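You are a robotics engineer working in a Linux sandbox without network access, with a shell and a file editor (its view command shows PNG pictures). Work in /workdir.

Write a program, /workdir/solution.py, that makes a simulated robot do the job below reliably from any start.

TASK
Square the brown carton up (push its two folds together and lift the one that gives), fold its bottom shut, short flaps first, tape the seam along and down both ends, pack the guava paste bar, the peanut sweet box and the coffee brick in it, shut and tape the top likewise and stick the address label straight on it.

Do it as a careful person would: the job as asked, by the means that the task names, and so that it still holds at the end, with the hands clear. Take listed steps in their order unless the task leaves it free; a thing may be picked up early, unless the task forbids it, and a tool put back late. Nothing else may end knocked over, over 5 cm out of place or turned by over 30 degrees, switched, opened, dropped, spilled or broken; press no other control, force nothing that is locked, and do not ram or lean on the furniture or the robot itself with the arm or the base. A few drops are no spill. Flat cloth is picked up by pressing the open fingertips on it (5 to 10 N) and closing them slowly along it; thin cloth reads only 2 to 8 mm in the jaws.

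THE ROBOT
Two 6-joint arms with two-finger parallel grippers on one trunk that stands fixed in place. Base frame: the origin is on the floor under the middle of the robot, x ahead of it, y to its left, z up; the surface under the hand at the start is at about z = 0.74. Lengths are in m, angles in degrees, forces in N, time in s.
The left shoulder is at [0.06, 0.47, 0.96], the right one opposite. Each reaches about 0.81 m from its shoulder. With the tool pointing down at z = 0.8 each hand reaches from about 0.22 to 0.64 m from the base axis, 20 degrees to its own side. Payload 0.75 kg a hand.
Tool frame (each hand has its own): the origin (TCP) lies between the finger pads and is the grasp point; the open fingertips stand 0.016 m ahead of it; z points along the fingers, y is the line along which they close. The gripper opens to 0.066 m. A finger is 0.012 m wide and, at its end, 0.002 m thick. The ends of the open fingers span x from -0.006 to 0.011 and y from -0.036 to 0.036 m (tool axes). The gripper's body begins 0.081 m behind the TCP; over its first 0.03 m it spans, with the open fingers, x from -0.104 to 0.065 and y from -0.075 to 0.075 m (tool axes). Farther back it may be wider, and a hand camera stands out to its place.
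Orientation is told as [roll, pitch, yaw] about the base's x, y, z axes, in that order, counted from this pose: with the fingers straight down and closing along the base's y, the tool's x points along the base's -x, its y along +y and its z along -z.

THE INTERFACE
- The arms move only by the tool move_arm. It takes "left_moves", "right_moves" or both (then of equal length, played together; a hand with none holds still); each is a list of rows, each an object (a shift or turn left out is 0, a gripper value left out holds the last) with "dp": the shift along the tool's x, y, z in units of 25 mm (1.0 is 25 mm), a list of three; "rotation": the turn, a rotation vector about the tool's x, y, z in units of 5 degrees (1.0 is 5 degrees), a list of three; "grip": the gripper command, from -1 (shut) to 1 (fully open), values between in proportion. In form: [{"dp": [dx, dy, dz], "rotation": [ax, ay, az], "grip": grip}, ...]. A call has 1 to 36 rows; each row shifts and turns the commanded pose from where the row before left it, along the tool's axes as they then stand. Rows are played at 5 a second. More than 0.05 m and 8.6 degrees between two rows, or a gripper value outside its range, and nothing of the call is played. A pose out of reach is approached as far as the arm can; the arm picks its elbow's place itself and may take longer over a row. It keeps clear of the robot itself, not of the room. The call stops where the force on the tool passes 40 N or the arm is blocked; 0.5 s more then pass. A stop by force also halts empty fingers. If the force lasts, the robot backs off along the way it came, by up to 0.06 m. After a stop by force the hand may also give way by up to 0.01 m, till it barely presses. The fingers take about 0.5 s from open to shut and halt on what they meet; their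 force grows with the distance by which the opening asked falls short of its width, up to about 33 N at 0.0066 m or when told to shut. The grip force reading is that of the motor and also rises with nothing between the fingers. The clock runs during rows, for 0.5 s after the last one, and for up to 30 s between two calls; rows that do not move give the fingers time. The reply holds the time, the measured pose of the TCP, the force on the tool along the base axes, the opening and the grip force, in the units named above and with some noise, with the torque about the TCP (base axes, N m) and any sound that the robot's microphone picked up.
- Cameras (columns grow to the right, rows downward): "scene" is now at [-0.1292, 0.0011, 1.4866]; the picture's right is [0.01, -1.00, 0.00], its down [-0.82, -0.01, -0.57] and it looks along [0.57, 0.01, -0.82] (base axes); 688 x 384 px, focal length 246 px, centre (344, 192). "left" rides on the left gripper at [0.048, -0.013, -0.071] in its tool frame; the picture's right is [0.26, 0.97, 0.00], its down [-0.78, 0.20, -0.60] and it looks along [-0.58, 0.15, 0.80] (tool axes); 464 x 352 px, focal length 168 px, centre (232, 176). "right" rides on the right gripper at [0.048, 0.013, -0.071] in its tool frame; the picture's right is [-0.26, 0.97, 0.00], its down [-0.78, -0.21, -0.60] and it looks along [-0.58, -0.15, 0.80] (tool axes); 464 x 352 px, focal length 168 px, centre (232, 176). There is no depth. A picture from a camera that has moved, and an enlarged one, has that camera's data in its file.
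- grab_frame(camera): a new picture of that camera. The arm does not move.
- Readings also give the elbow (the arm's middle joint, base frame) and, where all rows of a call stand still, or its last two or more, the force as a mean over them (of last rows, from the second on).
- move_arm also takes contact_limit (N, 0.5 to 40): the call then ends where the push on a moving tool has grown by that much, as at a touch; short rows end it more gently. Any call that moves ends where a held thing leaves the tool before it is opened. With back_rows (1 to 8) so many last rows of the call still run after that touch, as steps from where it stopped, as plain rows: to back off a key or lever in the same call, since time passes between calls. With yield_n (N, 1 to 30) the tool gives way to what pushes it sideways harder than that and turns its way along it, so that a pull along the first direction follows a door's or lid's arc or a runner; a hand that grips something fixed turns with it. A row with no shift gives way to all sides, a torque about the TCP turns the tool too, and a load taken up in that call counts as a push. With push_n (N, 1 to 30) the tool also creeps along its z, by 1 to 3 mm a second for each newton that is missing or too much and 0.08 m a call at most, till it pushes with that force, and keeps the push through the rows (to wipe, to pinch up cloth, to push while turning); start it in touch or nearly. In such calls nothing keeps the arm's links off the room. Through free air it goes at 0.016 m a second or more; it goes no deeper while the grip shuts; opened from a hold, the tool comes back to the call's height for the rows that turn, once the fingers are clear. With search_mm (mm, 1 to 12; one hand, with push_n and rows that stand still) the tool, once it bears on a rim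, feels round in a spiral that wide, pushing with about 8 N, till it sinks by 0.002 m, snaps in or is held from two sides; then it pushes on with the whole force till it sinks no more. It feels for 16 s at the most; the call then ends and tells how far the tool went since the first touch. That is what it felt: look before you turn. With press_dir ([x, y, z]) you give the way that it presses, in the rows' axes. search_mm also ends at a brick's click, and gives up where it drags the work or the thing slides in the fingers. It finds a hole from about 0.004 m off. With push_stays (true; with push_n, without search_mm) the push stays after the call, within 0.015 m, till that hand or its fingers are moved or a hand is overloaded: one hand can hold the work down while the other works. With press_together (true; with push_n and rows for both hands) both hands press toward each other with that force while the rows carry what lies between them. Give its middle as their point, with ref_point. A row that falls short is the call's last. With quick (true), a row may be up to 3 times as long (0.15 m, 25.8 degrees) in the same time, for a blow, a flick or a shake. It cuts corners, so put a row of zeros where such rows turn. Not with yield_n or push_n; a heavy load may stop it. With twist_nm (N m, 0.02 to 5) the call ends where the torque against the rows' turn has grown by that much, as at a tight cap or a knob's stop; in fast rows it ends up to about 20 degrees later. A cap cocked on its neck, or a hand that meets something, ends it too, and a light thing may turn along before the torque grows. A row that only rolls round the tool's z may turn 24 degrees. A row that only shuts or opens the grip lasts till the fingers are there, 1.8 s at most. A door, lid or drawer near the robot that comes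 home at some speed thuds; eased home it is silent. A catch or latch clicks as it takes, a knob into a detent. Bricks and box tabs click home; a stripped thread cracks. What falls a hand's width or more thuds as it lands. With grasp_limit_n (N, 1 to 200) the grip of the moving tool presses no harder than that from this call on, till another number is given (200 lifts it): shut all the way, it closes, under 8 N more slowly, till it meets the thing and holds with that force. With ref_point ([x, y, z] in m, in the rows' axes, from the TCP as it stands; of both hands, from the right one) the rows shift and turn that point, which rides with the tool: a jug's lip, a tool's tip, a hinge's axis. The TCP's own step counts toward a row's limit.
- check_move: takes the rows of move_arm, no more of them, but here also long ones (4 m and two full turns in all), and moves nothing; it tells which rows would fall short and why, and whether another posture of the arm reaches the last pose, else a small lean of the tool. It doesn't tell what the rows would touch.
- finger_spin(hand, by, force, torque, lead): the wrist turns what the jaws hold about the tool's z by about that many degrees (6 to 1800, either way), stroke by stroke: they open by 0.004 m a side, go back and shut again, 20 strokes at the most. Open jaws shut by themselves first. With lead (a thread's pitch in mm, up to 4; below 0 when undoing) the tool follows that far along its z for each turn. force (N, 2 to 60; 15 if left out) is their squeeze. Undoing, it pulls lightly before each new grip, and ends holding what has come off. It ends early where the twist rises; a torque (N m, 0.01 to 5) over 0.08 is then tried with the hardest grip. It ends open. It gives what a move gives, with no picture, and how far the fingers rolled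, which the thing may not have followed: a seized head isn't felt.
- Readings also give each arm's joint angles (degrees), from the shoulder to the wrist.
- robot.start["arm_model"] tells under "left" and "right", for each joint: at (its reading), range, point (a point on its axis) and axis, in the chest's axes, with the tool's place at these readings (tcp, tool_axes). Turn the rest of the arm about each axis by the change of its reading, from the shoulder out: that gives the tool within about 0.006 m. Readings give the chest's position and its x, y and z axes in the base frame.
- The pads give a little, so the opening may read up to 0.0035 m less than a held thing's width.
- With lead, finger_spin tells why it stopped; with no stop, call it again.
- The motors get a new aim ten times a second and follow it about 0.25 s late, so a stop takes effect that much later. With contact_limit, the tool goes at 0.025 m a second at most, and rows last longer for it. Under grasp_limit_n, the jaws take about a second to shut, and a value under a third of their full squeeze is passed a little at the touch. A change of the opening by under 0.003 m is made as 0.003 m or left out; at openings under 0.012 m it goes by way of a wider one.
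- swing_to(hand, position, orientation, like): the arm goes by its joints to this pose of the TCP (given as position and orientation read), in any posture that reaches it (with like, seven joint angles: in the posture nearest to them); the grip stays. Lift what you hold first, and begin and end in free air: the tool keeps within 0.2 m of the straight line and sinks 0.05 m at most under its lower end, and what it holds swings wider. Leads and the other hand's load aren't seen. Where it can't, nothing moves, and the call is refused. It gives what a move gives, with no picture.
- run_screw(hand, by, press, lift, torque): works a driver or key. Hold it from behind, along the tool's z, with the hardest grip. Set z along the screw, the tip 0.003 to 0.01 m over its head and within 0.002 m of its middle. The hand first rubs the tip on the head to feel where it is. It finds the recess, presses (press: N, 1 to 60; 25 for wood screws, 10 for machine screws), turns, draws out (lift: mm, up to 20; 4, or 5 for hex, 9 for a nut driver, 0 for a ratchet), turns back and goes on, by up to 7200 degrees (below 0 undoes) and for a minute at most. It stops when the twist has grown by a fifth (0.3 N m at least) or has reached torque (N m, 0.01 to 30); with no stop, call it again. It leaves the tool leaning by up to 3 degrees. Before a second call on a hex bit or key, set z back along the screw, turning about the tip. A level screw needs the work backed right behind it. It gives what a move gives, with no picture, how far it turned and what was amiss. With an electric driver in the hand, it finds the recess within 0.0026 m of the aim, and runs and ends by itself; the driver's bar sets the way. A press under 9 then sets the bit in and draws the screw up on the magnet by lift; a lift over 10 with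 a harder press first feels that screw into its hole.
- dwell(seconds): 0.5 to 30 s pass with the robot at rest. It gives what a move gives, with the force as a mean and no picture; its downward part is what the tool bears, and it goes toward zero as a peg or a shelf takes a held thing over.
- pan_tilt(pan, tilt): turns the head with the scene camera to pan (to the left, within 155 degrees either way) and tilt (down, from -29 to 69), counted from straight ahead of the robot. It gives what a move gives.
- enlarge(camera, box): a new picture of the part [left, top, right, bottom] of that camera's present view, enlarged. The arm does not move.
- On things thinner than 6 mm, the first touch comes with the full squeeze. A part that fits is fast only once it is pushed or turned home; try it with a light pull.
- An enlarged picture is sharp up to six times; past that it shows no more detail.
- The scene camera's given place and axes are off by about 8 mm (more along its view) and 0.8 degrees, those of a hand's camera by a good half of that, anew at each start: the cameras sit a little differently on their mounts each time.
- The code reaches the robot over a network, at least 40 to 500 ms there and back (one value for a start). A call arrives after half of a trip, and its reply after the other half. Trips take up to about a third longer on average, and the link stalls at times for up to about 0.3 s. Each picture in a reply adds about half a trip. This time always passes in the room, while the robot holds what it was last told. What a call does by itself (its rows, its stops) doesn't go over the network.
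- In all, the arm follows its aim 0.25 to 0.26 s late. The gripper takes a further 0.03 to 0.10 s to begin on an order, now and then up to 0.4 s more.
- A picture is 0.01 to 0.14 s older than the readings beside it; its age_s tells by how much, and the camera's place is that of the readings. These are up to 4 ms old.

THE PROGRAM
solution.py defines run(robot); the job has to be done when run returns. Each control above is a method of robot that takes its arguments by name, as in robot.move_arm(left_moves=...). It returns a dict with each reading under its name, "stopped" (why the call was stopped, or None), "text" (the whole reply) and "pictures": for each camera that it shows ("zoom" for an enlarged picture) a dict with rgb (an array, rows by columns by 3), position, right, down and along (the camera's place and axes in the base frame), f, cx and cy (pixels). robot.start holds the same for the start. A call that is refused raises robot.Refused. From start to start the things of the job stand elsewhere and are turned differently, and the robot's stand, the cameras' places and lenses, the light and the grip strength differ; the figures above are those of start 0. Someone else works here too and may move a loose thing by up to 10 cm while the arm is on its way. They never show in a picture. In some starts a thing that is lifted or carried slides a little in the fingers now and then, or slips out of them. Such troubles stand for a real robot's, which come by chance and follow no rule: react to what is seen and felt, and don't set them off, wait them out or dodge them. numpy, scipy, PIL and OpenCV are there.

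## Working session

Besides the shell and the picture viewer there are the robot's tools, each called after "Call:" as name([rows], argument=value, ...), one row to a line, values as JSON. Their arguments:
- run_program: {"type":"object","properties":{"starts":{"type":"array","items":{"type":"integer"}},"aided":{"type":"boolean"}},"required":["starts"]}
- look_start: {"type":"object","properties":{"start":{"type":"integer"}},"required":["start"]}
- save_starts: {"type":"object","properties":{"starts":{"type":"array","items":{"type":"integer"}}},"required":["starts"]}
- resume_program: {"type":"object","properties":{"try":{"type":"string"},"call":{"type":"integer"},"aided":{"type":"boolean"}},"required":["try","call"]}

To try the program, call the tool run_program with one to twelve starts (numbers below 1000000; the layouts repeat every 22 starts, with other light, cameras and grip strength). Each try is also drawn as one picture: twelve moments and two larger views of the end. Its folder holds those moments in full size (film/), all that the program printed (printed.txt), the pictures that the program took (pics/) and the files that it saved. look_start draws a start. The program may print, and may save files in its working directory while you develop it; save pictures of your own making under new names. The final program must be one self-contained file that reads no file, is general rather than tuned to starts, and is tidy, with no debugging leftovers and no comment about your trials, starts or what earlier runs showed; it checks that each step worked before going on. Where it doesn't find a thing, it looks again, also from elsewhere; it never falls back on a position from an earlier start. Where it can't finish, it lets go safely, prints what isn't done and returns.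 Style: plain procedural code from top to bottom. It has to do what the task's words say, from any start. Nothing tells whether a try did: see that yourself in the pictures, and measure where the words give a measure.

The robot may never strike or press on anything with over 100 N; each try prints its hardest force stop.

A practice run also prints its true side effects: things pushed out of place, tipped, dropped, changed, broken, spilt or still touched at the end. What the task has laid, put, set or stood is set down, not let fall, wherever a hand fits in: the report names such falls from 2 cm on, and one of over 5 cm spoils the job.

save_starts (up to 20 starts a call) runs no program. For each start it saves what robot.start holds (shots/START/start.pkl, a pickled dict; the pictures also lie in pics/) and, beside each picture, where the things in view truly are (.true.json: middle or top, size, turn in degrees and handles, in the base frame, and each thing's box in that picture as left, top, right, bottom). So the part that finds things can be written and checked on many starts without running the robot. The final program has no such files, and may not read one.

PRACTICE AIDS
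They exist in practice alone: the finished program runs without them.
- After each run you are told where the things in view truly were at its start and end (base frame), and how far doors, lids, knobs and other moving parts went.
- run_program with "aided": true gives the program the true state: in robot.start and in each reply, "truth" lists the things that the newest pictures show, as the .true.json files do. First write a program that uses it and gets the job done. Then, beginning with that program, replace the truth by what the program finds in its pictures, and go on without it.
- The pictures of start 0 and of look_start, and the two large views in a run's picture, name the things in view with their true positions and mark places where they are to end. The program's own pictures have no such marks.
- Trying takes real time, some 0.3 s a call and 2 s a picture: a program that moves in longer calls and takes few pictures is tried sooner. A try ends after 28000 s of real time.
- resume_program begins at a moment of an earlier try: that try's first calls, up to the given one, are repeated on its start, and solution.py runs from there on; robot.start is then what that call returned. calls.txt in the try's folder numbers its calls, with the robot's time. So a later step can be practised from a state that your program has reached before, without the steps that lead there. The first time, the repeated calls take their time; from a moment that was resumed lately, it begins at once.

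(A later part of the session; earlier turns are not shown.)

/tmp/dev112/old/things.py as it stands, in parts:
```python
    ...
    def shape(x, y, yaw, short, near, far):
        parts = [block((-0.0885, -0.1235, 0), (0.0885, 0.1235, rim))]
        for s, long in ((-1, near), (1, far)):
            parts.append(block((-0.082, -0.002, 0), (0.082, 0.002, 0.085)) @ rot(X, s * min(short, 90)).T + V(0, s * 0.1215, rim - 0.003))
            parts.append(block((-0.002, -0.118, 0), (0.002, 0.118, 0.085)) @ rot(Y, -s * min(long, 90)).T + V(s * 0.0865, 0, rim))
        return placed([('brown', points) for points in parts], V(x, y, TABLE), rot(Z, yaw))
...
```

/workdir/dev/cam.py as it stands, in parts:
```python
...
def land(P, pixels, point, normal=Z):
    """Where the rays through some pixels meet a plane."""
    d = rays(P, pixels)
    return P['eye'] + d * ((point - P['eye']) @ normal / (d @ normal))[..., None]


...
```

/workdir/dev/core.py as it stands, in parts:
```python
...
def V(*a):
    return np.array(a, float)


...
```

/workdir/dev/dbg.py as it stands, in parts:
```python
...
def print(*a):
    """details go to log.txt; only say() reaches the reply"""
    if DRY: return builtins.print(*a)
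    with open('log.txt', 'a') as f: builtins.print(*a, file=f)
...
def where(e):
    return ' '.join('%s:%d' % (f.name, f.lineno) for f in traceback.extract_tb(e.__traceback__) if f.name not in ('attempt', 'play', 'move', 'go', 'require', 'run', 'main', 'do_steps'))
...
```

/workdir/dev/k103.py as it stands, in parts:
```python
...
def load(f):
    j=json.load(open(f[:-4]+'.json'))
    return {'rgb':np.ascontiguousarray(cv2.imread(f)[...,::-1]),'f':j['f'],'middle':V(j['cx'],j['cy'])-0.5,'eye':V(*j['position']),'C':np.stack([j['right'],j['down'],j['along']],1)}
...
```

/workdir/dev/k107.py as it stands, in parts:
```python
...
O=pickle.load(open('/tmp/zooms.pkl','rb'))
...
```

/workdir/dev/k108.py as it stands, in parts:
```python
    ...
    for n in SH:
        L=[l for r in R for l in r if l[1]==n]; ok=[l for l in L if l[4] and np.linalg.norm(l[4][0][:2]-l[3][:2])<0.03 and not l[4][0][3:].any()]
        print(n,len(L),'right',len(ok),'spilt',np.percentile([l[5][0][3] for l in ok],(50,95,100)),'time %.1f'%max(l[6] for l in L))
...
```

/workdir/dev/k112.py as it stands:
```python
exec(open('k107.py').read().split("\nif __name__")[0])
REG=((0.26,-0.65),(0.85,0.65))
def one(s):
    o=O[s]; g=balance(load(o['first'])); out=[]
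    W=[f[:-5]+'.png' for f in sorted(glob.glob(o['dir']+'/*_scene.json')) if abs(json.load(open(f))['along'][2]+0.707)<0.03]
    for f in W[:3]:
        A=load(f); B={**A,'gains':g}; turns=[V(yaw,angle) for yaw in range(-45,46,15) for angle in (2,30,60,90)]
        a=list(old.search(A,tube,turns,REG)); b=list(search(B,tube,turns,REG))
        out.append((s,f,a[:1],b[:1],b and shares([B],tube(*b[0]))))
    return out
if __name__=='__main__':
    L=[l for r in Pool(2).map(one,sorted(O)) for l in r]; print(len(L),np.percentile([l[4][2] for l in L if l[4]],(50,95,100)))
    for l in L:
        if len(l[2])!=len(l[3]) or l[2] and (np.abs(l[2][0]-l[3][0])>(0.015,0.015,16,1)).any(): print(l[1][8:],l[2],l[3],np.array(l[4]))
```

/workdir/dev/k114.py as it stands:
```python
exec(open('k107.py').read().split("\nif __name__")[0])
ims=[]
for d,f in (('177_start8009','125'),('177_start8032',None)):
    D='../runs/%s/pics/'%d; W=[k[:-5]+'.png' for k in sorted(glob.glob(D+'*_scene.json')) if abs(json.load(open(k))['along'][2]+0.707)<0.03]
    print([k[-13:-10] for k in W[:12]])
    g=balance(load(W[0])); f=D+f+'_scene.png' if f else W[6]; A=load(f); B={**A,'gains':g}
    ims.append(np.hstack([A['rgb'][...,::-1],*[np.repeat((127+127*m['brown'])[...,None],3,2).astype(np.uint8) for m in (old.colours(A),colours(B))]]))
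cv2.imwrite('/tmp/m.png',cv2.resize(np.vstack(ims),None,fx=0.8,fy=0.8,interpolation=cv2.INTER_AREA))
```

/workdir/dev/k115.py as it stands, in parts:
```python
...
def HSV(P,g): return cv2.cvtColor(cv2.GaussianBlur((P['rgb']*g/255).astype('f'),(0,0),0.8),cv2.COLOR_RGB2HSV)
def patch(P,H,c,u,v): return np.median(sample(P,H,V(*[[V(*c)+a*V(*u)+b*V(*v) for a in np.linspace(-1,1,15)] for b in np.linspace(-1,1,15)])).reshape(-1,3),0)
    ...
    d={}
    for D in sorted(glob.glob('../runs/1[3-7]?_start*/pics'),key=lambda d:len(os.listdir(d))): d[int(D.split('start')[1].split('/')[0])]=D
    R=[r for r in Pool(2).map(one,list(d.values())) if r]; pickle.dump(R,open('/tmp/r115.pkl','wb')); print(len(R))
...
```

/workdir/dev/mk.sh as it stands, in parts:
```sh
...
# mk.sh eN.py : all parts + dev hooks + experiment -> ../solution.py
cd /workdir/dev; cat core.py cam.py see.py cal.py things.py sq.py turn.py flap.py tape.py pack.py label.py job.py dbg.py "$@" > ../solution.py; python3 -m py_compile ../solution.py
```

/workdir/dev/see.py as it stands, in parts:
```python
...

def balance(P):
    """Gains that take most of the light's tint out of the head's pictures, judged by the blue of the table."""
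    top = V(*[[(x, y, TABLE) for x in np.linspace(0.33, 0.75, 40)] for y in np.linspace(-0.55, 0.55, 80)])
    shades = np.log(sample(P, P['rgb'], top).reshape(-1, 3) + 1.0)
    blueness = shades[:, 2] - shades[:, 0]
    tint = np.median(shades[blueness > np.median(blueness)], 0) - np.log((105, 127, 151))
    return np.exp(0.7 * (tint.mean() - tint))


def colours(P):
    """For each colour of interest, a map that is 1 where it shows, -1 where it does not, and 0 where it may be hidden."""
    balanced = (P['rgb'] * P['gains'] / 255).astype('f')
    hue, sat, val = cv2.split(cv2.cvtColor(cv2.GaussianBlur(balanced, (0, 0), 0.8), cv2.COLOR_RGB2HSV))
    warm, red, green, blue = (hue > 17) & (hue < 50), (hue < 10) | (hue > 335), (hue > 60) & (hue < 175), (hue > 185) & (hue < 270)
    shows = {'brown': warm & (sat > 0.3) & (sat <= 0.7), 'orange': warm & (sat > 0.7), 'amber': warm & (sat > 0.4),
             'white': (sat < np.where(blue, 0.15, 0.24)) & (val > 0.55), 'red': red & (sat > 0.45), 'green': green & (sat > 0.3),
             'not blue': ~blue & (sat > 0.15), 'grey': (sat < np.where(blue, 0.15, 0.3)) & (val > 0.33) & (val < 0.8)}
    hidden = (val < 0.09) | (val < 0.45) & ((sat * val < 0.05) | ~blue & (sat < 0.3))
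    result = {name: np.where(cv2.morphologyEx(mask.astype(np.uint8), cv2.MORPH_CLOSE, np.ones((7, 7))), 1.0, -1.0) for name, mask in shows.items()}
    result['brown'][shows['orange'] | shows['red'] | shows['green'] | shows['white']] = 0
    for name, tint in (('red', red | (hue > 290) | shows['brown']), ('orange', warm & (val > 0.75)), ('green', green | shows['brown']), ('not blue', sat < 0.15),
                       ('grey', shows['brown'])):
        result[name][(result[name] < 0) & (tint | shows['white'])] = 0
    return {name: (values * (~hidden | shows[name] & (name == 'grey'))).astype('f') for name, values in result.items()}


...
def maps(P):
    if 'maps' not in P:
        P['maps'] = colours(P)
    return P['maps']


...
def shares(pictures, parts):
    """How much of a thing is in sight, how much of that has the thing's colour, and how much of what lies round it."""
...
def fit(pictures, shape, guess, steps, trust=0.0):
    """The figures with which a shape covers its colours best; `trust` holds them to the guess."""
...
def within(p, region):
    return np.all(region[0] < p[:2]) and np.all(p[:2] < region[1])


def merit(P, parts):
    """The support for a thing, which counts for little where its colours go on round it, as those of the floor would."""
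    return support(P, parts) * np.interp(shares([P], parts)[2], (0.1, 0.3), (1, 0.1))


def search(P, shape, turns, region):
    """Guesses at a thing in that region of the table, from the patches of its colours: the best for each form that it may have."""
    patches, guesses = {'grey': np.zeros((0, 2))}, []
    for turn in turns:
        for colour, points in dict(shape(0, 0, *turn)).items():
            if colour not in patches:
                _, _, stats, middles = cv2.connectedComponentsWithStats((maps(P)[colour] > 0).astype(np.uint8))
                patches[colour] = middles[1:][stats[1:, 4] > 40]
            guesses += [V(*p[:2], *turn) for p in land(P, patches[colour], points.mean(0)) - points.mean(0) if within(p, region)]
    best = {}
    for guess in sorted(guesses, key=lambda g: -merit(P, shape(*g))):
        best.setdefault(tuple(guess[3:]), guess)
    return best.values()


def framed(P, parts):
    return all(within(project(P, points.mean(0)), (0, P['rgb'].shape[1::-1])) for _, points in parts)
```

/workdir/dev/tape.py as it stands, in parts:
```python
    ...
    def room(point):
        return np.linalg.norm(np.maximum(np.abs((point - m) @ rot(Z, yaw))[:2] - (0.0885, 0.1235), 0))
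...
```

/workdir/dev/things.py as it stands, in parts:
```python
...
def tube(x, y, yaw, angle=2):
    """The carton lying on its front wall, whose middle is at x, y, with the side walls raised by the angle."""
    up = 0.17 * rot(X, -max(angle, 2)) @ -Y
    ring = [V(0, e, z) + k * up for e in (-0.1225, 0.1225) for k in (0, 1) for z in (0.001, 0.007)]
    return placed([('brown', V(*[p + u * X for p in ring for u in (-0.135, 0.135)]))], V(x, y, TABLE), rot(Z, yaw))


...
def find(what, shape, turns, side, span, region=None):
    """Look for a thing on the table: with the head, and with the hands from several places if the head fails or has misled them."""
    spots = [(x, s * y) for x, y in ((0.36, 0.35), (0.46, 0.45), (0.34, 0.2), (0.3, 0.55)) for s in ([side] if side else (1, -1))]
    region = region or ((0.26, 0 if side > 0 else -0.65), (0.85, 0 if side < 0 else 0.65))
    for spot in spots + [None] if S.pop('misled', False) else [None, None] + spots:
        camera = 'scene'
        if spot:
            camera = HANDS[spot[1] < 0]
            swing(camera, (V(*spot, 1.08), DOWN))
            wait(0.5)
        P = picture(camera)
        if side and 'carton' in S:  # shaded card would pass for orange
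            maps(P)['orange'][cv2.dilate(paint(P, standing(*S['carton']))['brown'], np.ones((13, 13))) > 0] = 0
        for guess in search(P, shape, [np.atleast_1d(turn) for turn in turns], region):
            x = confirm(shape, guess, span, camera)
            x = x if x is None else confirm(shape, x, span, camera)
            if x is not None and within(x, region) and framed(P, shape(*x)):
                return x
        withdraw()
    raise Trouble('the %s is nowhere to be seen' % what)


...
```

```bash
cd /workdir/dev; python3 - <<'E'
s=open('see.py').read()
old=s[s.index("def balance("):s.index("def colours(")]
new='''def balance(P):
    """Gains that take most of the light's tint out of the head's pictures, judged by a view of the whole room."""
    tint = np.log(P['rgb'].mean((0, 1)) / (122, 114, 104))
    return np.exp(0.85 * (tint.mean() - tint))


'''
s=s.replace(old,new).replace("'brown': warm & (sat > 0.3) & (sat <= 0.7), 'orange'","'brown': warm & (sat > np.where(val > 0.7, 0.24, 0.3)) & (sat <= 0.7), 'orange'")
open('see.py','w').write(s)
E
cat > k118.py <<'E'
import glob,re,numpy as np,collections
rows=[]
for f in sorted(glob.glob('../runs/1[4-7]?_start*/log.txt')):
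    L=open(f).read().split('\n'); cur={}
    for i,l in enumerate(L):
        m=re.match(r'   (\d+) (\d+) (-?\d+) \S+ \[(.*?)\] \[(.*?)\]',l)
        if m: cur[int(m[1])]=(int(m[3]),float(m[4].split()[2]),int(m[2]))
        if cur and (l.startswith('TROUBLE') or l.startswith('STEP')):
            rows.append((f[8:-8],cur,l[:90] if l.startswith('TROUBLE') else '')); cur={}
good=[r for r in rows if not r[2] and 7 in r[1]]; print(len(rows),len(good))
for a in (24,30,36,41,46,51,57,64,72): print(a,np.percentile([r[1][a][0] for r in good],(0,2,50,98,100)),np.percentile([r[1][a][1] for r in good],(0,2,50,98,100)))
for r in rows:
    if r[2] or 7 not in r[1]: print(r[0],[v[0] for v in r[1].values()],re.sub(r'TROUBLE #\d+ \d+s |a move was cut short ','',r[2]))
mv=collections.defaultdict(list)
for f in glob.glob('../runs/1[4-7]?_start*/log.txt'):
    for l in open(f):
        m=re.search(r'seen (\w+) (\w+) \[(.*?)\] moved \[(.*?)\] vis (\S+) col (\S+) spilt (\S+)',l)
        if m and float(m[6])>(0.92 if 'brown' in l else 0.77) and float(m[5])>0.4 and float(m[7])<0.4: mv[m[1],m[2]].append((abs(int(m[4].split()[2])),f[8:22]))
for k,v in sorted(mv.items()): print(k,len(v),[x for x in sorted(v) if x[0]>15][-9:])
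E
python3 k118.py
```

```text
67 54
24 [ 6.    6.    8.   12.94 14.  ] [-1. -1.  1.  3.  4.]
30 [11.   12.   16.   21.94 23.  ] [-2.   -1.94  1.    3.    4.  ]
36 [22.   22.   24.   31.94 37.  ] [-4.   -2.94 -0.    3.    4.  ]
41 [30.   30.06 49.   53.94 54.  ] [-4. -2.  2.  8.  8.]
46 [47.   50.   63.   68.94 69.  ] [-2.   -1.    4.   11.94 13.  ]
51 [71.   73.06 77.   80.   80.  ] [-1.    0.    4.   14.82 16.  ]
57 [81.   83.06 86.   89.   90.  ] [-1.    1.    6.   16.94 18.  ]
64 [86.   86.   88.5  91.94 92.  ] [ 2.  4.  8. 19. 20.]
72 [ 88.    89.    95.5  103.94 104.  ] [ 2.    3.06  9.   16.94 17.  ]
152_start1004 [1, 1, 3, 6, 35, 50, 65, 81, 98, 108, 113] the carton's corner is not between the fingers | square:893 open_up:870
164_start5011 [0, 2, 8, 13, 23] (stopped in row 3 (right hand): the force on the to
167_start0 [0, 2, 8, 14, 24, 51, 65, 78, 88, 90, 94] (stopped in row 4 (right hand): the force on the too
167_start0 [72, 88, 100, 115, 130, 144, 153] the carton's corner is not between the fingers | square:913 open_up:890
167_start0 [75, 81, 95, 109, 122, 138, 151, 159] the carton's corner is not between the fingers | square:913 open_up:890
167_start0 [32, 41, 48, 78, 92, 103, 111, 113, 123] 
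167_start3 [0, 2, 7, 16, 23] (stopped in row 3 (right hand): the force on the too
167_start6 [0] (stopped in row 1 (right hand): the arm was blocked
169_start10 [0, 0, 2, 8, 10, 30, 53, 74, 97, 110, 111] (stopped in row 1 (right hand): the arm was blocked 
171_start17 [0, 2, 8, 16, 23] (stopped in row 3 (right hand): the force on the to
177_start8009 [0, 2, 8, 17, 24, 40, 50, 77, 85, 87, 94] the carton does not stay square | square:944
177_start8032 [1, 1, 3, 5, 8, 15, 50, 72, 113, 136, 144] the carton does not stay square | square:944
177_start8032 [0, 1, 6, 12, 32, 42] (stopped in row 3 (right hand): the force on the to
('brown1', 'right') 2 [(38, '145_start1014/')]
('brown1', 'scene') 507 [(16, '177_start8009/'), (27, '177_start8009/'), (27, '177_start8009/'), (44, '177_start8009/'), (51, '177_start8009/'), (51, '177_start8009/')]
('brown5', 'left') 16 [(16, '148_start1012/'), (30, '168_start4/log'), (34, '168_start4/log')]
('brown5', 'scene') 952 [(25, '177_start8009/'), (26, '167_start4/log'), (30, '167_start6/log'), (42, '168_start4/log'), (99, '169_start4/log')]
('green1', 'scene') 210 []
('orange1', 'left') 2 []
('orange1', 'scene') 192 [(17, '177_start6005/'), (17, '177_start6005/'), (18, '167_start3/log'), (19, '167_start3/log'), (19, '168_start3/log'), (20, '145_start1013/'), (21, '145_start1013/'), (21, '167_start1/log')]
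('red1', 'left') 2 []
('red1', 'scene') 182 []
('red3', 'right') 73 [(20, '168_start0/log'), (20, '168_start0/log'), (21, '168_start0/log'), (32, '168_start3/log'), (39, '168_start11/lo'), (41, '168_start0/log'), (41, '168_start0/log'), (42, '168_start8/log'), (47, '168_start8/log')]
('red3', 'scene') 618 []
('red4', 'right') 90 [(22, '168_start8/log'), (35, '168_start11/lo'), (42, '168_start8/log'), (49, '168_start8/log')]
('red4', 'scene') 80 []
('white1', 'scene') 90 []
```

```bash
cd /workdir/dev; grep -n -B12 -A8 "TROUBLE" ../runs/177_start8013/log.txt | cut -c1-190; sed -n 1,140p pack.py
```

```text
124-flip 406s |l 367 131 938 lag 2,-3,2 F-2,6,2 |r 468 -126 937 lag 4,-2,3 F4,-6,0  
125-flip 409s |l 357 125 867 lag -3,-6,1 F-4,10,-5 |r 491 -116 873 lag -4,-1,-4 F-7,-13,1  
126-flip 411s |l 359 120 835 lag -4,-2,-6 F-13,20,14 |r 491 -122 833 lag -4,5,-3 F5,-12,7  
127-   seen brown5 scene [422   0  -1] moved [ 2  0 -1] vis 0.95 col 0.99 spilt 0.00
128-STEP 7 #275 422s packing the guava paste bar [[0.42248890878823214, 0.0002653224841845955, -0.9309812509417671], 0.1025, 0, 0, 0, [0.4979871572546775, -0.3059042269656171, -5.39308824844
129-   seen brown5 scene [422   0  -1] moved [0 0 0] vis 0.95 col 0.99 spilt 0.00
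130-   seen red1 scene [326 419 126] moved [ 2 -2  6] vis 0.96 col 0.98 spilt 0.00
131-   seen red1 scene [327 419 127] moved [1 0 0] vis 0.96 col 0.98 spilt 0.00
132-   grasp [126.637  20.   ]
133-   seen stays red1 left [327 420 127] moved [0 1 0] vis 0.88 col 0.95 spilt 0.00
134-over 430s |l 327 417 812 lag 1,1,-1 F1,-0,3  
135-shut 432s |l 328 418 774 lag 0,1,1 F2,-0,4 w53.6  
136:TROUBLE #289 437s the left arm met something | pack:1625 place:1585 swing:295 reaches:291
137-at 437s |l 412 272 996 lag 12,-56,16 F4,-2,2 w34.6 |r 385 -528 1097 lag 1,1,2 F0,-0,-0  HEARD thud
138-   seen brown5 scene [422   0  -1] moved [0 0 0] vis 0.95 col 0.99 spilt 0.00
139-   inside 0.0
140-   seen red1 scene [418 275  35] moved [3 3 5] vis 0.95 col 0.98 spilt 0.00
141-   seen red1 scene [418 276  35] moved [0 0 0] vis 0.95 col 0.98 spilt 0.00
142-   grasp [214.914  20.   ]
143-   seen stays red1 left [419 276  35] moved [1 1 0] vis 0.86 col 0.73 spilt 0.00
144-   seen stays notblue1 left [419 277  35] moved [1 1 0] vis 0.98 col 1.00 spilt 0.00


# ---------------------------------------------------------------- packing

def ware_pose(p, azimuth, lean=0.0, tilt=20):
    """The left hand round a ware whose underside has its middle at p."""
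    turn = rot(along(azimuth), lean)
    return p + turn @ (0.035 * Z - 0.002 * along(azimuth)), turn @ aim(azimuth, tilt)


def grasp_for(x):
    """From which end and at what tilt a ware is best taken; None if the arm has no room to spare for any."""
    def spare(azimuth, z):
        pose = ware_pose(V(*x[:2], TABLE + z), azimuth, 0, tilt)
        q = joints('left', pose)
        return min(margin('left', pose), q[2] - 35, abs(q[4]) - 8)
    for tilt in (20, 14, 8, 2, -4):
        room, azimuth = max((min(spare(a, z) for z in (0, 0.03, 0.06, 0.1)), a) for a in (x[2], x[2] + 180))
        if room > 4:
            return azimuth, tilt


def draw_near(name, x):
    """Press on a ware that lies too far off, and drag it toward the shoulder."""
    def fingers(d, z):
        return poke(top - d * along(out) + z * Z, out, np.interp(way - d, (0, 0.2), (12, 40)))
    top = V(*x[:2], TABLE + GOODS[name][1][2])
    out, way = heading(top - SHOULDER['left']), max(np.linalg.norm((top - SHOULDER['left'])[:2]) - 0.52, 0.03)
    down = {'push_n': 5, 'press_dir': list(fingers(0, 0)[1].T @ -Z)}
    swing('left', fingers(0.03, 0.08))
    go('left', fingers(0, 0.025), grip=0)
    stays(ware(name), x, 0.4, 'left')
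    learn('left')
    go('left', fingers(0, 0.004), speed=0.03, hold=5, **down); sh('on','left')
    go('left', fingers(way, 0.004), speed=0.05, **down); sh('drawn','left')
    go('left', fingers(way, 0.1))
    learn('left')
    park('left')


def holds_ware():
    return holds('left', 0.03, 0.062)


def pick(name):
    def over(z):
        return ware_pose(V(*x[:2], TABLE + z), azimuth + wrap(x[2] - azimuth, 180), 0, tilt)
    x = find_ware(name)
    if not grasp_for(x):
        draw_near(name, x)
        x = find_ware(name)
    require(grasp_for(x), 'the %s is out of reach' % name)
    azimuth, tilt = grasp_for(x); tell('grasp', grasp_for(x))
    swing('left', over(0.13))
    go('left', over(0.065), grip=1)
    go('left', over(0.048), speed=0.05, hold=1)
    learn('left')
    x = stays(ware(name), x, 0.6, 'left')
    go('left', over(0.036), speed=0.03, hold=1)
    arrive('left', within=0.002); sh('over','left')
    go('left', over(0), speed=0.05)
    grip('left', -1, grasp_limit_n=14); sh('shut','left')
    if not holds_ware():
        grip('left', 1)
        raise Trouble('the %s is not between the fingers' % name)
    S['taken']['left'], S['picked'] = (over(0), S['q']['left']), name
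    bear('left', GOODS[name][2])
    go('left', over(0.08), speed=0.1)
    shift('left', 0.3 * (V(0.4, 0.35, TABLE) - V(*x[:2], TABLE)) + 0.14 * Z)


def slid(name):
    """How far the held ware has slid ahead through the fingers."""
    def shape(ahead, up, pitch):
        return placed([(colour, block(-size / 2, size / 2) + V(ahead, 0, up))], p, R @ aim(0, 20).T @ rot(Y, pitch))
    (p, R), (colour, size, _) = now('left'), GOODS[name]
    pictures = [picture('left'), close_up(p, 0.45)]; keep('entry',pictures[0]); keep('entry2',pictures[1])
    fits = [fit(pictures, shape, V(pitch / 2000, size[2] / 2 - 0.035, pitch), V(0.005, 0.004, 5), trust=20) for pitch in (0, -60, 60)]
    scores = V(1.1, 1, 1) * [sum(support(P, shape(*x)) for P in pictures) for x in fits]; tell('seat', *[x * (1000, 1000, 1) for x in fits], scores // 100)
    return fits[scores.argmax()][0]


def place(name, side):
    """Lay the held ware across the carton's floor: at its left end (1), its right end (-1) or in the middle (0)."""
    def at(n, e, z, lean):
        return ware_pose(m + n * along(yaw) + e * along(yaw + 90) + (0.0075 + z) * Z, yaw, lean)
    m, yaw = carton_place()
    swing('left', at(0, 0.21, 0.23, -10))
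    wait(0.5)
    require(holds_ware(), 'the %s has slipped out' % name)
    ahead = slid(name)
    if abs(ahead) > 0.018:
        put_back('left', np.sign(ahead))
        raise Trouble('the %s has slid in the fingers' % name)
    go('left', at(0, 0.03, 0.215, -10))
    go('left', at(0, 0.03, 0.195, -10), speed=0.05)
    learn('left')
    carton_stays()
    require(holds_ware(), 'the %s has slipped out' % name)
    go('left', [at(0, 0.02, 0.165, -8), at(0.02, 0.015, 0.125, -5), at(0.02, 0.01, 0.08, 0), at(0.006, 0.02 * side, 0.055, 10 * side)], speed=0.08)
    go('left', [at(0.006, 0.06 * side, 0.03, 22 * side), at(0.01, 0.089 * side, 0.012 * abs(side), 25 * side)], speed=0.05, hold=1); sh('down','left')
    bear('left')
    grip('left', 1)
    go('left', [at(0.012, 0.075 * side, 0.04, 22 * side), at(0.016, 0.02 * side, 0.07, 10 * side), at(0.02, 0.01, 0.12, -5), at(0.02, 0.03, 0.21, -10)], speed=0.1)


def packed(name):
    """Whether the left hand's camera sees the ware's colour on the carton's floor. Shaded card passes for a dark orange."""
    (m, yaw), colour = carton_place(), GOODS[name][0]
    floor = V(*[[m + rot(Z, yaw) @ V(n, e, 0.038) for n in np.linspace(-0.05, 0.07, 50)] for e in np.linspace(-0.115, 0.115, 90)])
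    swing('left', (m + V(-0.035, 0.05, 0.245), aim(-55, 0)))
    go('left', S['goal']['left'], grip=1, hold=2)
    P = picture('left'); keep('inside',P)
    park('left')
    lit = P['rgb'][..., 0] > 70 if colour == 'orange' else 1
    share = np.mean(sample(P, maps(P)[colour] * lit, floor) > 0); tell('inside', share)
    return share > 0.11


def pack(name, side):
    if holds_ware() and not stands_at(SQUARE_ON):
        put_back('left')
    if not holds_ware():
        carry(SQUARE_ON)
        if S.get('picked') == name and packed(name):
            return
        pick(name)
    place(name, side)
    require(packed(name), 'the %s is not in the carton' % name)
```

```bash
cd /workdir/dev; python3 - <<'E'
s=open('things.py').read()
s=s.replace("""    region = region or ((0.26, 0 if side > 0 else -0.65), (0.85, 0 if side < 0 else 0.65))
""","""    region = region or ((0.26, 0 if side > 0 else -0.65), (0.85, 0 if side < 0 else 0.65))
    turns = V(*turns).reshape(len(turns), -1)
""").replace("search(P, shape, [np.atleast_1d(turn) for turn in turns], region)","search(P, shape, turns, region)").replace(
"if x is not None and within(x, region) and framed(P, shape(*x)):","if x is not None and within(x, region) and turns[0, 0] - 30 < x[2] < turns[-1, 0] + 30 and framed(P, shape(*x)):")
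open('things.py','w').write(s)
E
python3 k107.py | cut -c1-220; python3 k110.py | head -8; python3 k112.py | cut -c1-150; python3 k109.py | head -6 | cut -c1-150; python3 k114.py
```

```text
gains [[0.89 0.98 0.9 ]
 [1.   1.   1.  ]
 [1.09 1.03 1.11]]
guava paste bar 97 col [0.93 0.94 0.96 0.99] -> [0.94 0.94 0.96 0.99] vis 0.85 0.85 spilt [0. 0. 0.] shift [0.68 0.63 0.65] worst [(45, 0.93, 0.94), (6002, 0.94, 0.94), (3005, 0.94, 0.95)]
peanut sweet box 101 col [0.83 0.85 0.9  0.95] -> [0.83 0.85 0.9  0.95] vis 0.93 0.96 spilt [0. 0. 0.] shift [2.04 1.65 1.08] worst [(61, 0.83, 0.83), (17, 0.83, 0.83), (6001, 0.86, 0.85)]
coffee brick 101 col [0.87 0.88 0.91 0.97] -> [0.89 0.91 0.92 0.96] vis 0.79 0.78 spilt [0. 0. 0.] shift [1.9  1.45 1.13] worst [(3005, 0.87, 0.89), (6009, 0.9, 0.9), (4001, 0.87, 0.91)]
red tape gun 105 col [0.94 0.94 0.94 0.96] -> [0.94 0.94 0.95 0.96] vis 0.98 0.98 spilt [0.05 0.06 0.07] shift [0.73 0.45 0.3 ] worst [(47, 0.94, 0.94), (6010, 0.94, 0.94), (6008, 0.94, 0.94)]
address label 83 col [0.98 0.99 0.99 1.  ] -> [0.99 0.99 0.99 1.  ] vis 0.85 0.85 spilt [0.   0.03 0.05] shift [1.68 0.71 0.94] worst [(1009, 0.98, 0.99), (1013, 0.99, 0.99), (2007, 0.99, 0.99)]
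726 [[-0.11 -0.01 -0.    0.    0.01  0.02  0.06]
 [-0.03 -0.01 -0.    0.    0.02  0.05  0.08]]
1014 145_start1014/pics/048_zoom.json [0.98 0.98 1.04] [0.7  0.93 0.59 0.92]
47 145_start47/pics/485_zoom.json [0.93 1.01 1.07] [0.9  0.85 0.88 0.9 ]
47 145_start47/pics/189_zoom.json [0.93 1.01 1.07] [0.95 0.85 0.94 0.9 ]
1014 145_start1014/pics/136_zoom.json [0.98 0.98 1.04] [0.98 0.91 0.97 0.92]
4004 154_start4004/pics/307_zoom.json [0.94 0.98 1.09] [0.96 0.72 0.95 0.75]
60 137_start60/pics/522_zoom.json [0.96 1.01 1.04] [0.77 0.84 0.77 0.85]
321 [0.01 0.04 0.05]
167_start6/pics/000_scene.png [array([0.46, 0.12, 0.  , 2.  ])] [array([ 0.44,  0.12, 15.  ,  2.  ])] [0.95 0.88 0.04]
171_start14/pics/007_scene.png [array([0.44, 0.07, 0.  , 2.  ])] [array([  0.46,   0.06, -15.  ,   2.  ])] [0.96 0.88 0.02]
171_start14/pics/047_scene.png [array([0.44, 0.07, 0.  , 2.  ])] [array([  0.46,   0.06, -15.  ,   2.  ])] [0.96 0.88 0.02]
145_start1004/pics/048_scene.png [array([0.44, 0.06, 0.  , 2.  ])] [array([  0.46,   0.06, -15.  ,   2.  ])] [0.96 0.87 0.01]
145_start1004/pics/051_scene.png [array([0.44, 0.06, 0.  , 2.  ])] [array([  0.46,   0.06, -15.  ,   2.  ])] [0.96 0.87 0.01]
145_start1014/pics/007_scene.png [array([ 0.36,  0.58, 15.  , 90.  ])] [array([ 0.34,  0.14, 15.  ,  2.  ])] [0.91 0.96 0.02]
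145_start1014/pics/047_scene.png [array([ 0.36,  0.59, 15.  , 90.  ])] [array([ 0.34,  0.13,  0.  , 30.  ])] [0.86 0.92 0.03]
145_start1014/pics/049_scene.png [array([ 0.35,  0.6 , 15.  , 90.  ])] [array([ 0.34,  0.13,  0.  , 30.  ])] [0.86 0.92 0.03]
161_start5008/pics/007_scene.png [array([  0.47,   0.07, -15.  ,   2.  ])] [array([0.45, 0.07, 0.  , 2.  ])] [0.98 0.9  0.01]
161_start5008/pics/047_scene.png [array([  0.47,   0.07, -15.  ,   2.  ])] [array([0.45, 0.07, 0.  , 2.  ])] [0.98 0.9  0.01]
173_start6011/pics/007_scene.png [array([ 0.29,  0.09, 45.  , 60.  ])] [array([0.36, 0.15, 0.  , 2.  ])] [0.93 0.93 0.02]
173_start6011/pics/047_scene.png [array([ 0.3 ,  0.13, 30.  , 30.  ])] [array([0.36, 0.15, 0.  , 2.  ])] [0.93 0.93 0.02]
173_start6011/pics/052_scene.png [array([ 0.3 ,  0.13, 30.  , 30.  ])] [array([0.36, 0.15, 0.  , 2.  ])] [0.93 0.93 0.02]
6005 guava paste bar [1.09 1.01 0.9 ] [ 0.39  0.36 60.  ] m432 s0.00
6005 guava paste bar 1 [ 0.39  0.36 60.  ] m361 s0.00
6011 red tape gun [0.89 1.01 1.11] [  0.49  -0.31 -10.     0.  ] m691 s0.01 [  0.51  -0.32   0.   270.  ] m235 s0.05 [  0.75  -0.2    0.   180.  ] m13
6011 red tape gun 1 [  0.5   -0.31 -10.     0.  ] m789 s0.01 [  0.34  -0.24 140.   180.  ] m586 s0.20 [   0.31   -0.35 -160.    270.  ] m330 s0.24
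6011 address label [0.89 1.01 1.11] [ 0.41 -0.49  0.  ] m663 s0.00
6011 address label 1 [  0.38  -0.45 -75.  ] m31 s0.60
['007', '047', '050', '053', '056', '059', '081', '125', '132', '140', '159', '162']
['007', '048', '051', '054', '057', '060', '110', '114', '117', '120', '123', '126']
```

View /tmp/m.png

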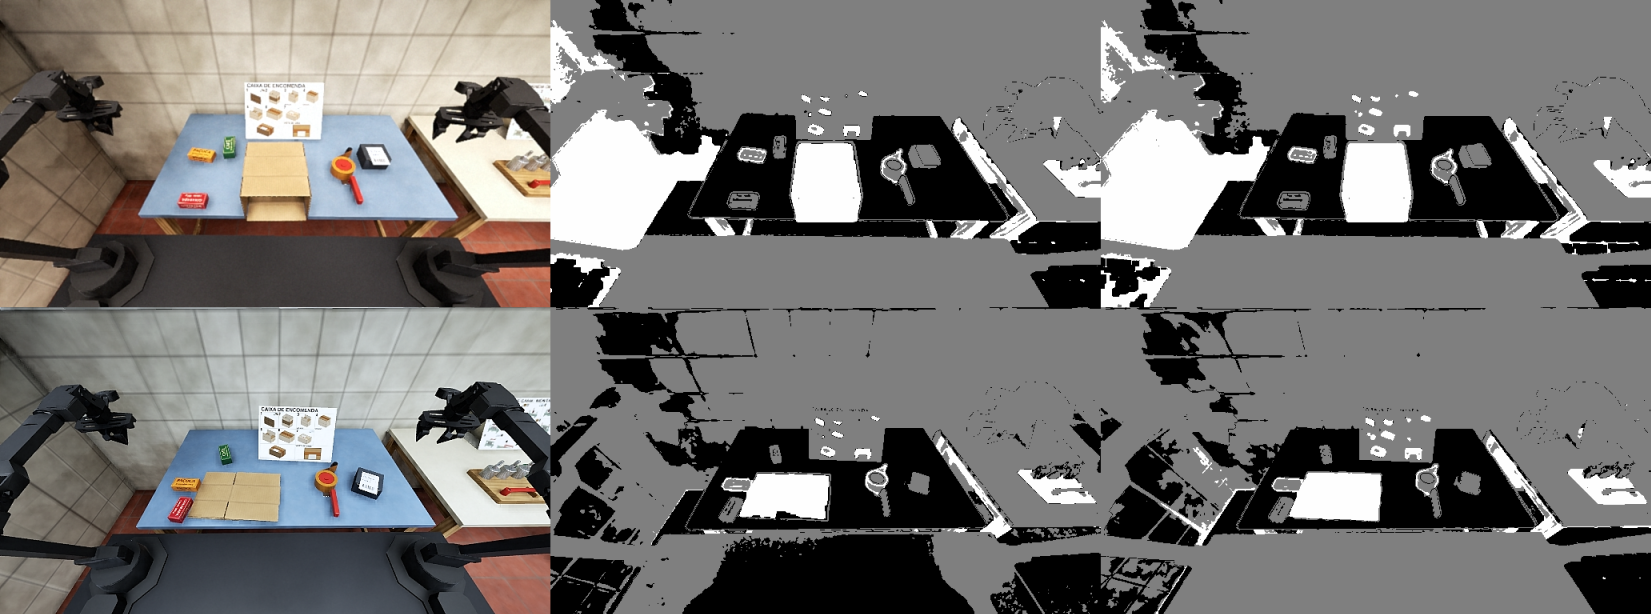

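```bash
cd /workdir/dev; cat > k119.py <<'E'
exec(open('k107.py').read().split("\nif __name__")[0])
REG=((0.26,-0.65),(0.85,0.65))
def one(s):
    o=O[s]; g=balance(load(o['first']))
    W=[f[:-5]+'.png' for f in sorted(glob.glob(o['dir']+'/*_scene.json')) if abs(json.load(open(f))['along'][2]+0.707)<0.03]
    k=int(W[1][-13:-10]); Zs=[W[1][:-13]+'%03d_zoom.png'%(k+i) for i in (1,2)]
    if k>60 or not all(map(os.path.exists,Zs)) or s in (1014,6011): return
    B={**load(W[1]),'gains':g}; Z2=[{**load(f),'gains':g} for f in Zs]; out={}
    for n,guess in enumerate(search(B,tube,[V(yaw,angle) for yaw in range(-45,46,15) for angle in (2,30)],REG)):
        x=guess; cs=[]
        for P in Z2: x=fit([P],tube,x,V(0.008,0.008,4,8)); cs.append(shares([P],tube(*x))[1])
        out[guess[3]]=(n,x,cs)
    return s,out
if __name__=='__main__':
    L=[r for r in Pool(2).map(one,sorted(O)) if r]; print(len(L))
    for a in (2,30): print(a,'first',sum(o[a][0]==0 for s,o in L),'angle',np.percentile([o[a][1][3] for s,o in L],(0,50,90,98,100)),'col',np.percentile([o[a][2] for s,o in L],(0,5,50),axis=0).T)
    for s,o in L:
        if max(o[2][1][3],o[30][1][3])>7: print(s,o)
E
python3 k119.py | cut -c1-250
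```

```text
83
2 first 82 angle [-7.74  0.16  4.7   5.78  6.69] col [[0.95 0.96 0.99]
 [0.95 0.96 0.99]]
30 first 1 angle [-22.47   0.44   4.8   12.32  32.26] col [[0.93 0.96 0.99]
 [0.93 0.96 0.99]]
2007 {np.float64(2.0): (0, array([ 0.38,  0.15,  0.46, -0.63]), [np.float64(0.9692643433064569), np.float64(0.9683020096005207)]), np.float64(30.0): (1, array([ 0.31,  0.15, -0.65, 32.26]), [np.float64(0.9275648344478877), np.float64(0.93056267623686
6008 {np.float64(2.0): (0, array([ 0.35,  0.14,  7.87, -2.9 ]), [np.float64(0.970264933355274), np.float64(0.972013662875004)]), np.float64(30.0): (1, array([ 0.31,  0.14,  2.78, 22.63]), [np.float64(0.9453019752966191), np.float64(0.9458191329159071
```

```bash
cd /workdir/dev; python3 - <<'E'
s=open('see.py').read()
old=s[s.index("def search("):s.index("def framed(")]
new='''def search(P, shape, turns, region):
    """Guesses at a thing in that region of the table, from the patches of its colours: one for each form that it may have, best first."""
    def ranked(guesses):
        return sorted(guesses, key=lambda guess: -merit(P, shape(*guess)))
    patches, guesses = {'grey': np.zeros((0, 2))}, []
    for turn in turns:
        for colour, points in dict(shape(0, 0, *turn)).items():
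            if colour not in patches:
                _, _, stats, middles = cv2.connectedComponentsWithStats((maps(P)[colour] > 0).astype(np.uint8))
                patches[colour] = middles[1:][stats[1:, 4] > 40]
            guesses += [V(*p[:2], *turn) for p in land(P, patches[colour], points.mean(0)) - points.mean(0) if within(p, region)]
    best = {}
    for guess in ranked(guesses):
        best.setdefault(tuple(guess[3:]), guess)
    return ranked(V(*fit([P], lambda *x: shape(*x, *form), guess[:3], V(0.008, 0.008, 4)), *form) for form, guess in best.items())


'''
open('see.py','w').write(s.replace(old,new))
E
python3 k119.py | cut -c1-250;  python3 k108.py | grep -v "^ \[" | cut -c1-130 | grep -v "^    "; python3 k109.py | head -38 | cut -c1-130
```

```text
83
2 first 83 angle [-3.8   1.03  4.48  5.71  6.59] col [[0.95 0.96 0.99]
 [0.95 0.96 0.99]]
30 first 0 angle [-14.63  -1.64   5.22  29.35  32.44] col [[0.91 0.95 0.99]
 [0.91 0.95 0.99]]
5 {np.float64(2.0): (0, array([ 0.38,  0.15,  0.38, -2.74]), [np.float64(0.9667841218416526), np.float64(0.96494939304195)]), np.float64(30.0): (1, array([ 0.31,  0.15, -1.13, 30.64]), [np.float64(0.9059938319937361), np.float64(0.9117007874015748)])
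2004 {np.float64(2.0): (0, array([0.37, 0.12, 7.19, 3.13]), [np.float64(0.9849073392768528), np.float64(0.9854351865802823)]), np.float64(30.0): (1, array([ 0.32,  0.12,  3.69, 28.42]), [np.float64(0.9633029082317747), np.float64(0.9618973432553822)]
2007 {np.float64(2.0): (0, array([0.38, 0.15, 0.45, 0.06]), [np.float64(0.9696035462529372), np.float64(0.9682862535797969)]), np.float64(30.0): (1, array([ 0.31,  0.15, -0.75, 32.44]), [np.float64(0.9241496598639456), np.float64(0.9308398929092454)]
4009 {np.float64(2.0): (0, array([0.39, 0.14, 0.57, 1.03]), [np.float64(0.9727404132301675), np.float64(0.9707848353841038)]), np.float64(30.0): (1, array([ 0.33,  0.14, -1.11, 28.38]), [np.float64(0.9202009753214128), np.float64(0.9221057723315059)]
6008 {np.float64(2.0): (0, array([ 0.35,  0.14,  7.82, -1.13]), [np.float64(0.9707092992623815), np.float64(0.9720906248992878)]), np.float64(30.0): (1, array([ 0.3 ,  0.13,  3.01, 28.62]), [np.float64(0.9493747544847453), np.float64(0.95069103021956
guava paste bar 107 right 103 spilt [0.   0.05 0.09] time 0.1
peanut sweet box 107 right 101 spilt [0. 0. 0.] time 0.1
coffee brick 107 right 97 spilt [0. 0. 0.] time 0.1
red tape gun 107 right 103 spilt [0.   0.01 0.01] time 1.5
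  runner-up merit ratio [0.46 0.52 0.57]
address label 107 right 99 spilt [0.   0.   0.03] time 0.1
6005 guava paste bar [1.09 1.01 0.9 ] [ 0.38  0.37 61.33] m438 s0.00
6005 guava paste bar 1 [ 0.39  0.37 60.23] m371 s0.00
6011 red tape gun [0.89 1.01 1.11] [ 0.5  -0.31 -7.03  0.  ] m793 s0.01 [  0.49  -0.31   3.53 270.  ] m358 s0.03 [  0.74  -0.18   
6011 red tape gun 1 [ 0.5  -0.31 -5.6   0.  ] m896 s0.01 [ 0.43 -0.26 47.77 90.  ] m610 s0.16 [  0.36  -0.24 148.15 180.  ] m377 s
6011 address label [0.89 1.01 1.11] [ 0.42 -0.49  1.38] m710 s0.00
6011 address label 1 [  0.41  -0.53 -59.51] m66 s0.64
167_start0 f724 [  0.58  -0.33 164.56 180.  ] m6117 s0.03 [   0.58   -0.41 -157.78  270.  ] m1309 s0.09
167_start1 f724 [ 0.45 -0.33  5.29  0.  ] m8387 s0.04 [  0.45  -0.33  15.35 270.  ] m2662 s0.16
167_start2 f723 [  0.39  -0.25 -31.22   0.  ] m7564 s0.06 [  0.38  -0.26 -32.5   90.  ] m3070 s0.07
167_start3 f718 [  0.6   -0.34 174.04 180.  ] m6245 s0.04 [  0.6   -0.33 152.15   0.  ] m2906 s0.05
167_start4 f710 [  0.43  -0.19  42.42 270.  ] m9050 s0.05 [ 0.43 -0.18 33.74  0.  ] m2667 s0.16
167_start5 f729 [  0.55  -0.38 173.72 180.  ] m6913 s0.04 [   0.51   -0.41 -180.36  270.  ] m749 s0.20
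167_start6 f717 [  0.47   0.03  62.43 180.  ] m6495 s0.02 [ 0.48  0.02 51.15 90.  ] m1544 s0.11
167_start7 f726 [ 0.42 -0.31 12.51  0.  ] m9039 s0.01 [  0.41  -0.31  21.77 270.  ] m2704 s0.17
168_start0 f724 [  0.73  -0.35 159.24 270.  ] m2363 s0.00 [  0.72  -0.35 157.63  90.  ] m1398 s0.02
168_start10 f715 [  0.47  -0.18 -26.15 180.  ] m7720 s0.06 [  0.81  -0.01 101.27  90.  ] m561 s0.10
168_start11 f728 [  0.4   -0.18 -29.67 270.  ] m5809 s0.08 [  0.4   -0.18 -29.21  90.  ] m5645 s0.07
168_start3 f718 [   0.78   -0.4  -138.85  180.  ] m5046 s0.03 [   0.77   -0.39 -161.32    0.  ] m3331 s0.04
168_start4 f710 [  0.49   0.01   7.8  180.  ] m6587 s0.02 [  0.48   0.02   5.42 270.  ] m1673 s0.04
168_start6 f717 [  0.38  -0.25 -27.93   0.  ] m7726 s0.07 [  0.37  -0.26 -27.85  90.  ] m2927 s0.10
168_start8 f718 [ 0.74 -0.02 88.98 90.  ] m2399 s0.13 [  0.81  -0.   141.95 180.  ] m1348 s0.21
168_start9 f724 [  0.68  -0.37 157.43 270.  ] m2496 s0.00 [  0.68  -0.37 156.77  90.  ] m1368 s0.05
     ORDER differs from support [  0.76   0.13 -97.46 180.  ]
169_start0 f724 [   0.59   -0.42 -174.86  180.  ] m2217 s0.10 [   0.57   -0.44 -170.27  270.  ] m1717 s0.05
169_start10 f715 [  0.47  -0.14   3.69 180.  ] m6460 s0.04 [ 0.77 -0.11 88.69 90.  ] m1183 s0.06
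169_start11 f728 [  0.6   -0.25 151.88 270.  ] m678 s0.03 [  0.58  -0.24 158.85  90.  ] m399 s0.03
169_start12 f712 [ 0.81 -0.01 83.68 90.  ] m1779 s0.13 [  0.68   0.1    7.6  180.  ] m946 s0.06
169_start3 f718 [  0.65  -0.34 170.42 180.  ] m5404 s0.04 [  0.65  -0.34 149.2    0.  ] m2736 s0.04
169_start4 f710 [  0.46  -0.09 -15.94 180.  ] m7782 s0.01 [  0.45  -0.1  -37.01   0.  ] m2079 s0.04
169_start8 f718 [   0.78    0.04 -119.89  270.  ] m2154 s0.15 [ 0.75 -0.02 88.02 90.  ] m1940 s0.13
169_start9 f723 [  0.7   -0.28 140.78   0.  ] m4331 s0.01 [  0.71   0.12 -80.23 270.  ] m2151 s0.18
171_start11 f729 [  0.7    0.05  26.28 180.  ] m896 s0.05 [ 0.65  0.09 89.77 90.  ] m864 s0.04
171_start12 f712 [  0.78   0.01 156.05 180.  ] m1251 s0.10 [ 0.74 -0.11 45.13 90.  ] m955 s0.06
171_start13 f725 [ 0.41 -0.26  3.54  0.  ] m8835 s0.02 [  0.4   -0.26  13.8  270.  ] m2686 s0.17
171_start14 f722 [  0.73  -0.16 -94.4  180.  ] m2256 s0.05 [ 0.78  0.05 91.06 90.  ] m1642 s0.11
171_start15 f735 [   0.6    -0.32 -173.7   180.  ] m6700 s0.04 [  0.6   -0.31 164.39   0.  ] m2981 s0.06
171_start16 f720 [  0.74   0.04  19.92 180.  ] m93 s0.09 [ 0.75  0.   46.78 90.  ] m72 s0.09
171_start17 f727 [  0.64  -0.45 158.37  90.  ] m1463 s0.09 [  0.64  -0.47 163.5    0.  ] m1217 s0.09
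```

```bash
cd /workdir/dev; sed -i 's/<0.03 and not/<0.05 and not/' k108.py; python3 k108.py | grep -v "^ \[" | cut -c1-130; cat > k120.py <<'E'
exec(open('k115.py').read().split("\nif __name__")[0])
REG=((0.26,-0.65),(0.85,0.65))
def one(D):
    W=[k[:-5]+'.png' for k in sorted(glob.glob(D+'/*_scene.json')) if abs(json.load(open(k))['along'][2]+0.707)<0.03]
    if len(W)<8: return
    g=balance(load(W[0]))
    for f in W[5:12]:
        P={**load(f),'gains':g}; top=patch(P,HSV(P,g),(0.48,0,0.915),(0.04,0,0),(0,0.08,0))
        if 15<top[0]<55 and top[1]>0.2:
            G=search(P,tube,[V(yaw,angle) for yaw in range(-45,46,15) for angle in (2,30,60,90)],REG)
            return f,G,[merit(P,tube(*k)) for k in G]
if __name__=='__main__':
    d={}
    for D in sorted(glob.glob('../runs/1[3-7]?_start*/pics'),key=lambda d:len(os.listdir(d))): d[int(D.split('start')[1].split('/')[0])]=D
    R=[r for r in Pool(2).map(one,list(d.values())) if r]; ok=[r for r in R if r[1][0][3]==90 and abs(r[1][0][1])<0.06 and abs(r[1][0][2])<12]; print(len(R),len(ok),np.percentile([r[2][1]/r[2][0] for r in ok],(50,95,100)))
    for r in R:
        if not any(r is k for k in ok): print(r[0][8:],r[1][:2],np.array(r[2]))
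E
python3 k120.py
```

```text
guava paste bar 107 right 106 spilt [0.   0.04 0.09] time 0.1
    50 135_start50/pics/447_scene.png [ 0.32  0.36 90.  ] [] []
peanut sweet box 107 right 106 spilt [0. 0. 0.] time 0.2
    50 135_start50/pics/447_scene.png [ 0.41  0.41 96.  ] [] []
coffee brick 107 right 106 spilt [0. 0. 0.] time 0.1
    50 135_start50/pics/447_scene.png [ 0.54  0.37 62.  ] [array([0.51, 0.02, 3.75])] [[119.     0.27   0.83   0.  ]]
red tape gun 107 right 107 spilt [0.   0.01 0.01] time 1.7
  runner-up merit ratio [0.46 0.52 0.57]
address label 107 right 107 spilt [0.   0.   0.03] time 0.2
99 76 [0.98 1.   1.  ]
154_start4007/pics/106_scene.png [array([ 0.38,  0.01, 91.25, 30.  ]), array([ 0.39,  0.01,  1.  , 90.  ])] [11300.   11169.    8155.87  8073.53]
145_start47/pics/103_scene.png [array([ 0.37, -0.01, 87.18, 30.  ]), array([ 0.38, -0.01, -3.01, 90.  ])] [7819. 7579. 7048. 6079.]
171_start13/pics/126_scene.png [array([ 0.38,  0.01, 86.82, 30.  ]), array([ 0.39,  0.  , -2.42, 90.  ])] [6598. 6504. 6023. 5385.]
167_start6/pics/078_scene.png [array([ 0.47,  0.12, 10.63,  2.  ]), array([ 0.47,  0.12,  6.93, 30.  ])] [10142.    8437.49  3254.14  2234.34]
138_start1009/pics/125_scene.png [array([ 0.39,  0.  , 91.65, 30.  ]), array([ 0.4 ,  0.  ,  1.72, 90.  ])] [9451. 9338. 8257. 7487.]
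154_start4012/pics/107_scene.png [array([ 0.4 ,  0.01, 93.1 , 30.  ]), array([ 0.41,  0.01,  2.95, 90.  ])] [8493.   8356.   7536.   6488.41]
147_start2009/pics/060_scene.png [array([0.45, 0.09, 5.82, 2.  ]), array([ 0.45,  0.09,  2.06, 30.  ])] [10546.    8971.    5590.99  4641.77]
146_start2001/pics/060_scene.png [array([0.51, 0.06, 1.04, 2.  ]), array([ 0.49,  0.06, -4.96, 30.  ])] [9605.   8026.   5332.12 1634.35]
151_start3012/pics/128_scene.png [array([ 0.39,  0.02, 92.73, 30.  ]), array([ 0.4 ,  0.02,  1.89, 90.  ])] [8231.   8199.   6781.15 6560.  ]
151_start3001/pics/082_scene.png [array([0.5 , 0.13, 4.19, 2.  ]), array([ 0.5 ,  0.12,  0.3 , 30.  ])] [5514.   4727.53 2909.45 2520.76]
173_start6007/pics/082_scene.png [array([ 0.51,  0.07, -0.74,  2.  ]), array([ 0.51,  0.07, -8.41, 30.  ])] [4775.   3919.   3533.54 2675.  ]
151_start3007/pics/148_scene.png [array([ 0.38,  0.01, 91.15, 30.  ]), array([ 0.4 ,  0.01,  1.36, 90.  ])] [7027. 6944. 6320. 5617.]
154_start4001/pics/126_scene.png [array([ 0.4 ,  0.01, 91.17, 30.  ]), array([ 0.41,  0.01,  1.  , 90.  ])] [11710.   11590.    9191.    8756.42]
173_start6009/pics/107_scene.png [array([ 0.37,  0.  , 92.01, 30.  ]), array([ 0.38,  0.  ,  1.97, 90.  ])] [10095.    9900.    7932.    6846.61]
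154_start4010/pics/126_scene.png [array([ 0.4 , -0.01, 91.37, 30.  ]), array([ 0.41, -0.01,  0.28, 90.  ])] [8909.   8861.   7175.8  6588.31]
137_start51/pics/060_scene.png [array([0.46, 0.1 , 6.  , 2.  ]), array([ 0.46,  0.1 ,  0.78, 30.  ])] [8803.   7604.   6212.   4356.93]
173_start6012/pics/079_scene.png [array([ 0.45,  0.12, 11.08,  2.  ]), array([ 0.45,  0.11,  6.02, 30.  ])] [8330.   7125.   5486.48 2928.56]
138_start1011/pics/060_scene.png [array([0.52, 0.05, 0.42, 2.  ]), array([ 0.5 ,  0.05, -4.52, 30.  ])] [7501.   6322.   4287.41 2931.29]
146_start2011/pics/060_scene.png [array([0.51, 0.09, 0.26, 2.  ]), array([ 0.5 ,  0.09, -2.71, 30.  ])] [5164.   4386.   2975.69 2587.7 ]
173_start6010/pics/147_scene.png [array([ 0.38,  0.01, 91.77, 30.  ]), array([ 0.39,  0.01,  0.88, 90.  ])] [6267. 6232. 5518. 5018.]
145_start1015/pics/106_scene.png [array([ 0.38, -0.01, 89.44, 30.  ]), array([ 0.39, -0.01, -0.56, 90.  ])] [10783.   10698.    8491.    7514.04]
145_start1013/pics/058_scene.png [array([ 0.51,  0.06, -0.07,  2.  ]), array([ 0.5 ,  0.06, -5.58, 30.  ])] [5625.   4676.   3651.65 3261.  ]
177_start8032/pics/060_scene.png [array([0.35, 0.12, 8.97, 2.  ]), array([ 0.29,  0.12,  3.67, 30.  ])] [6687. 6301. 5899. 5537.]
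```

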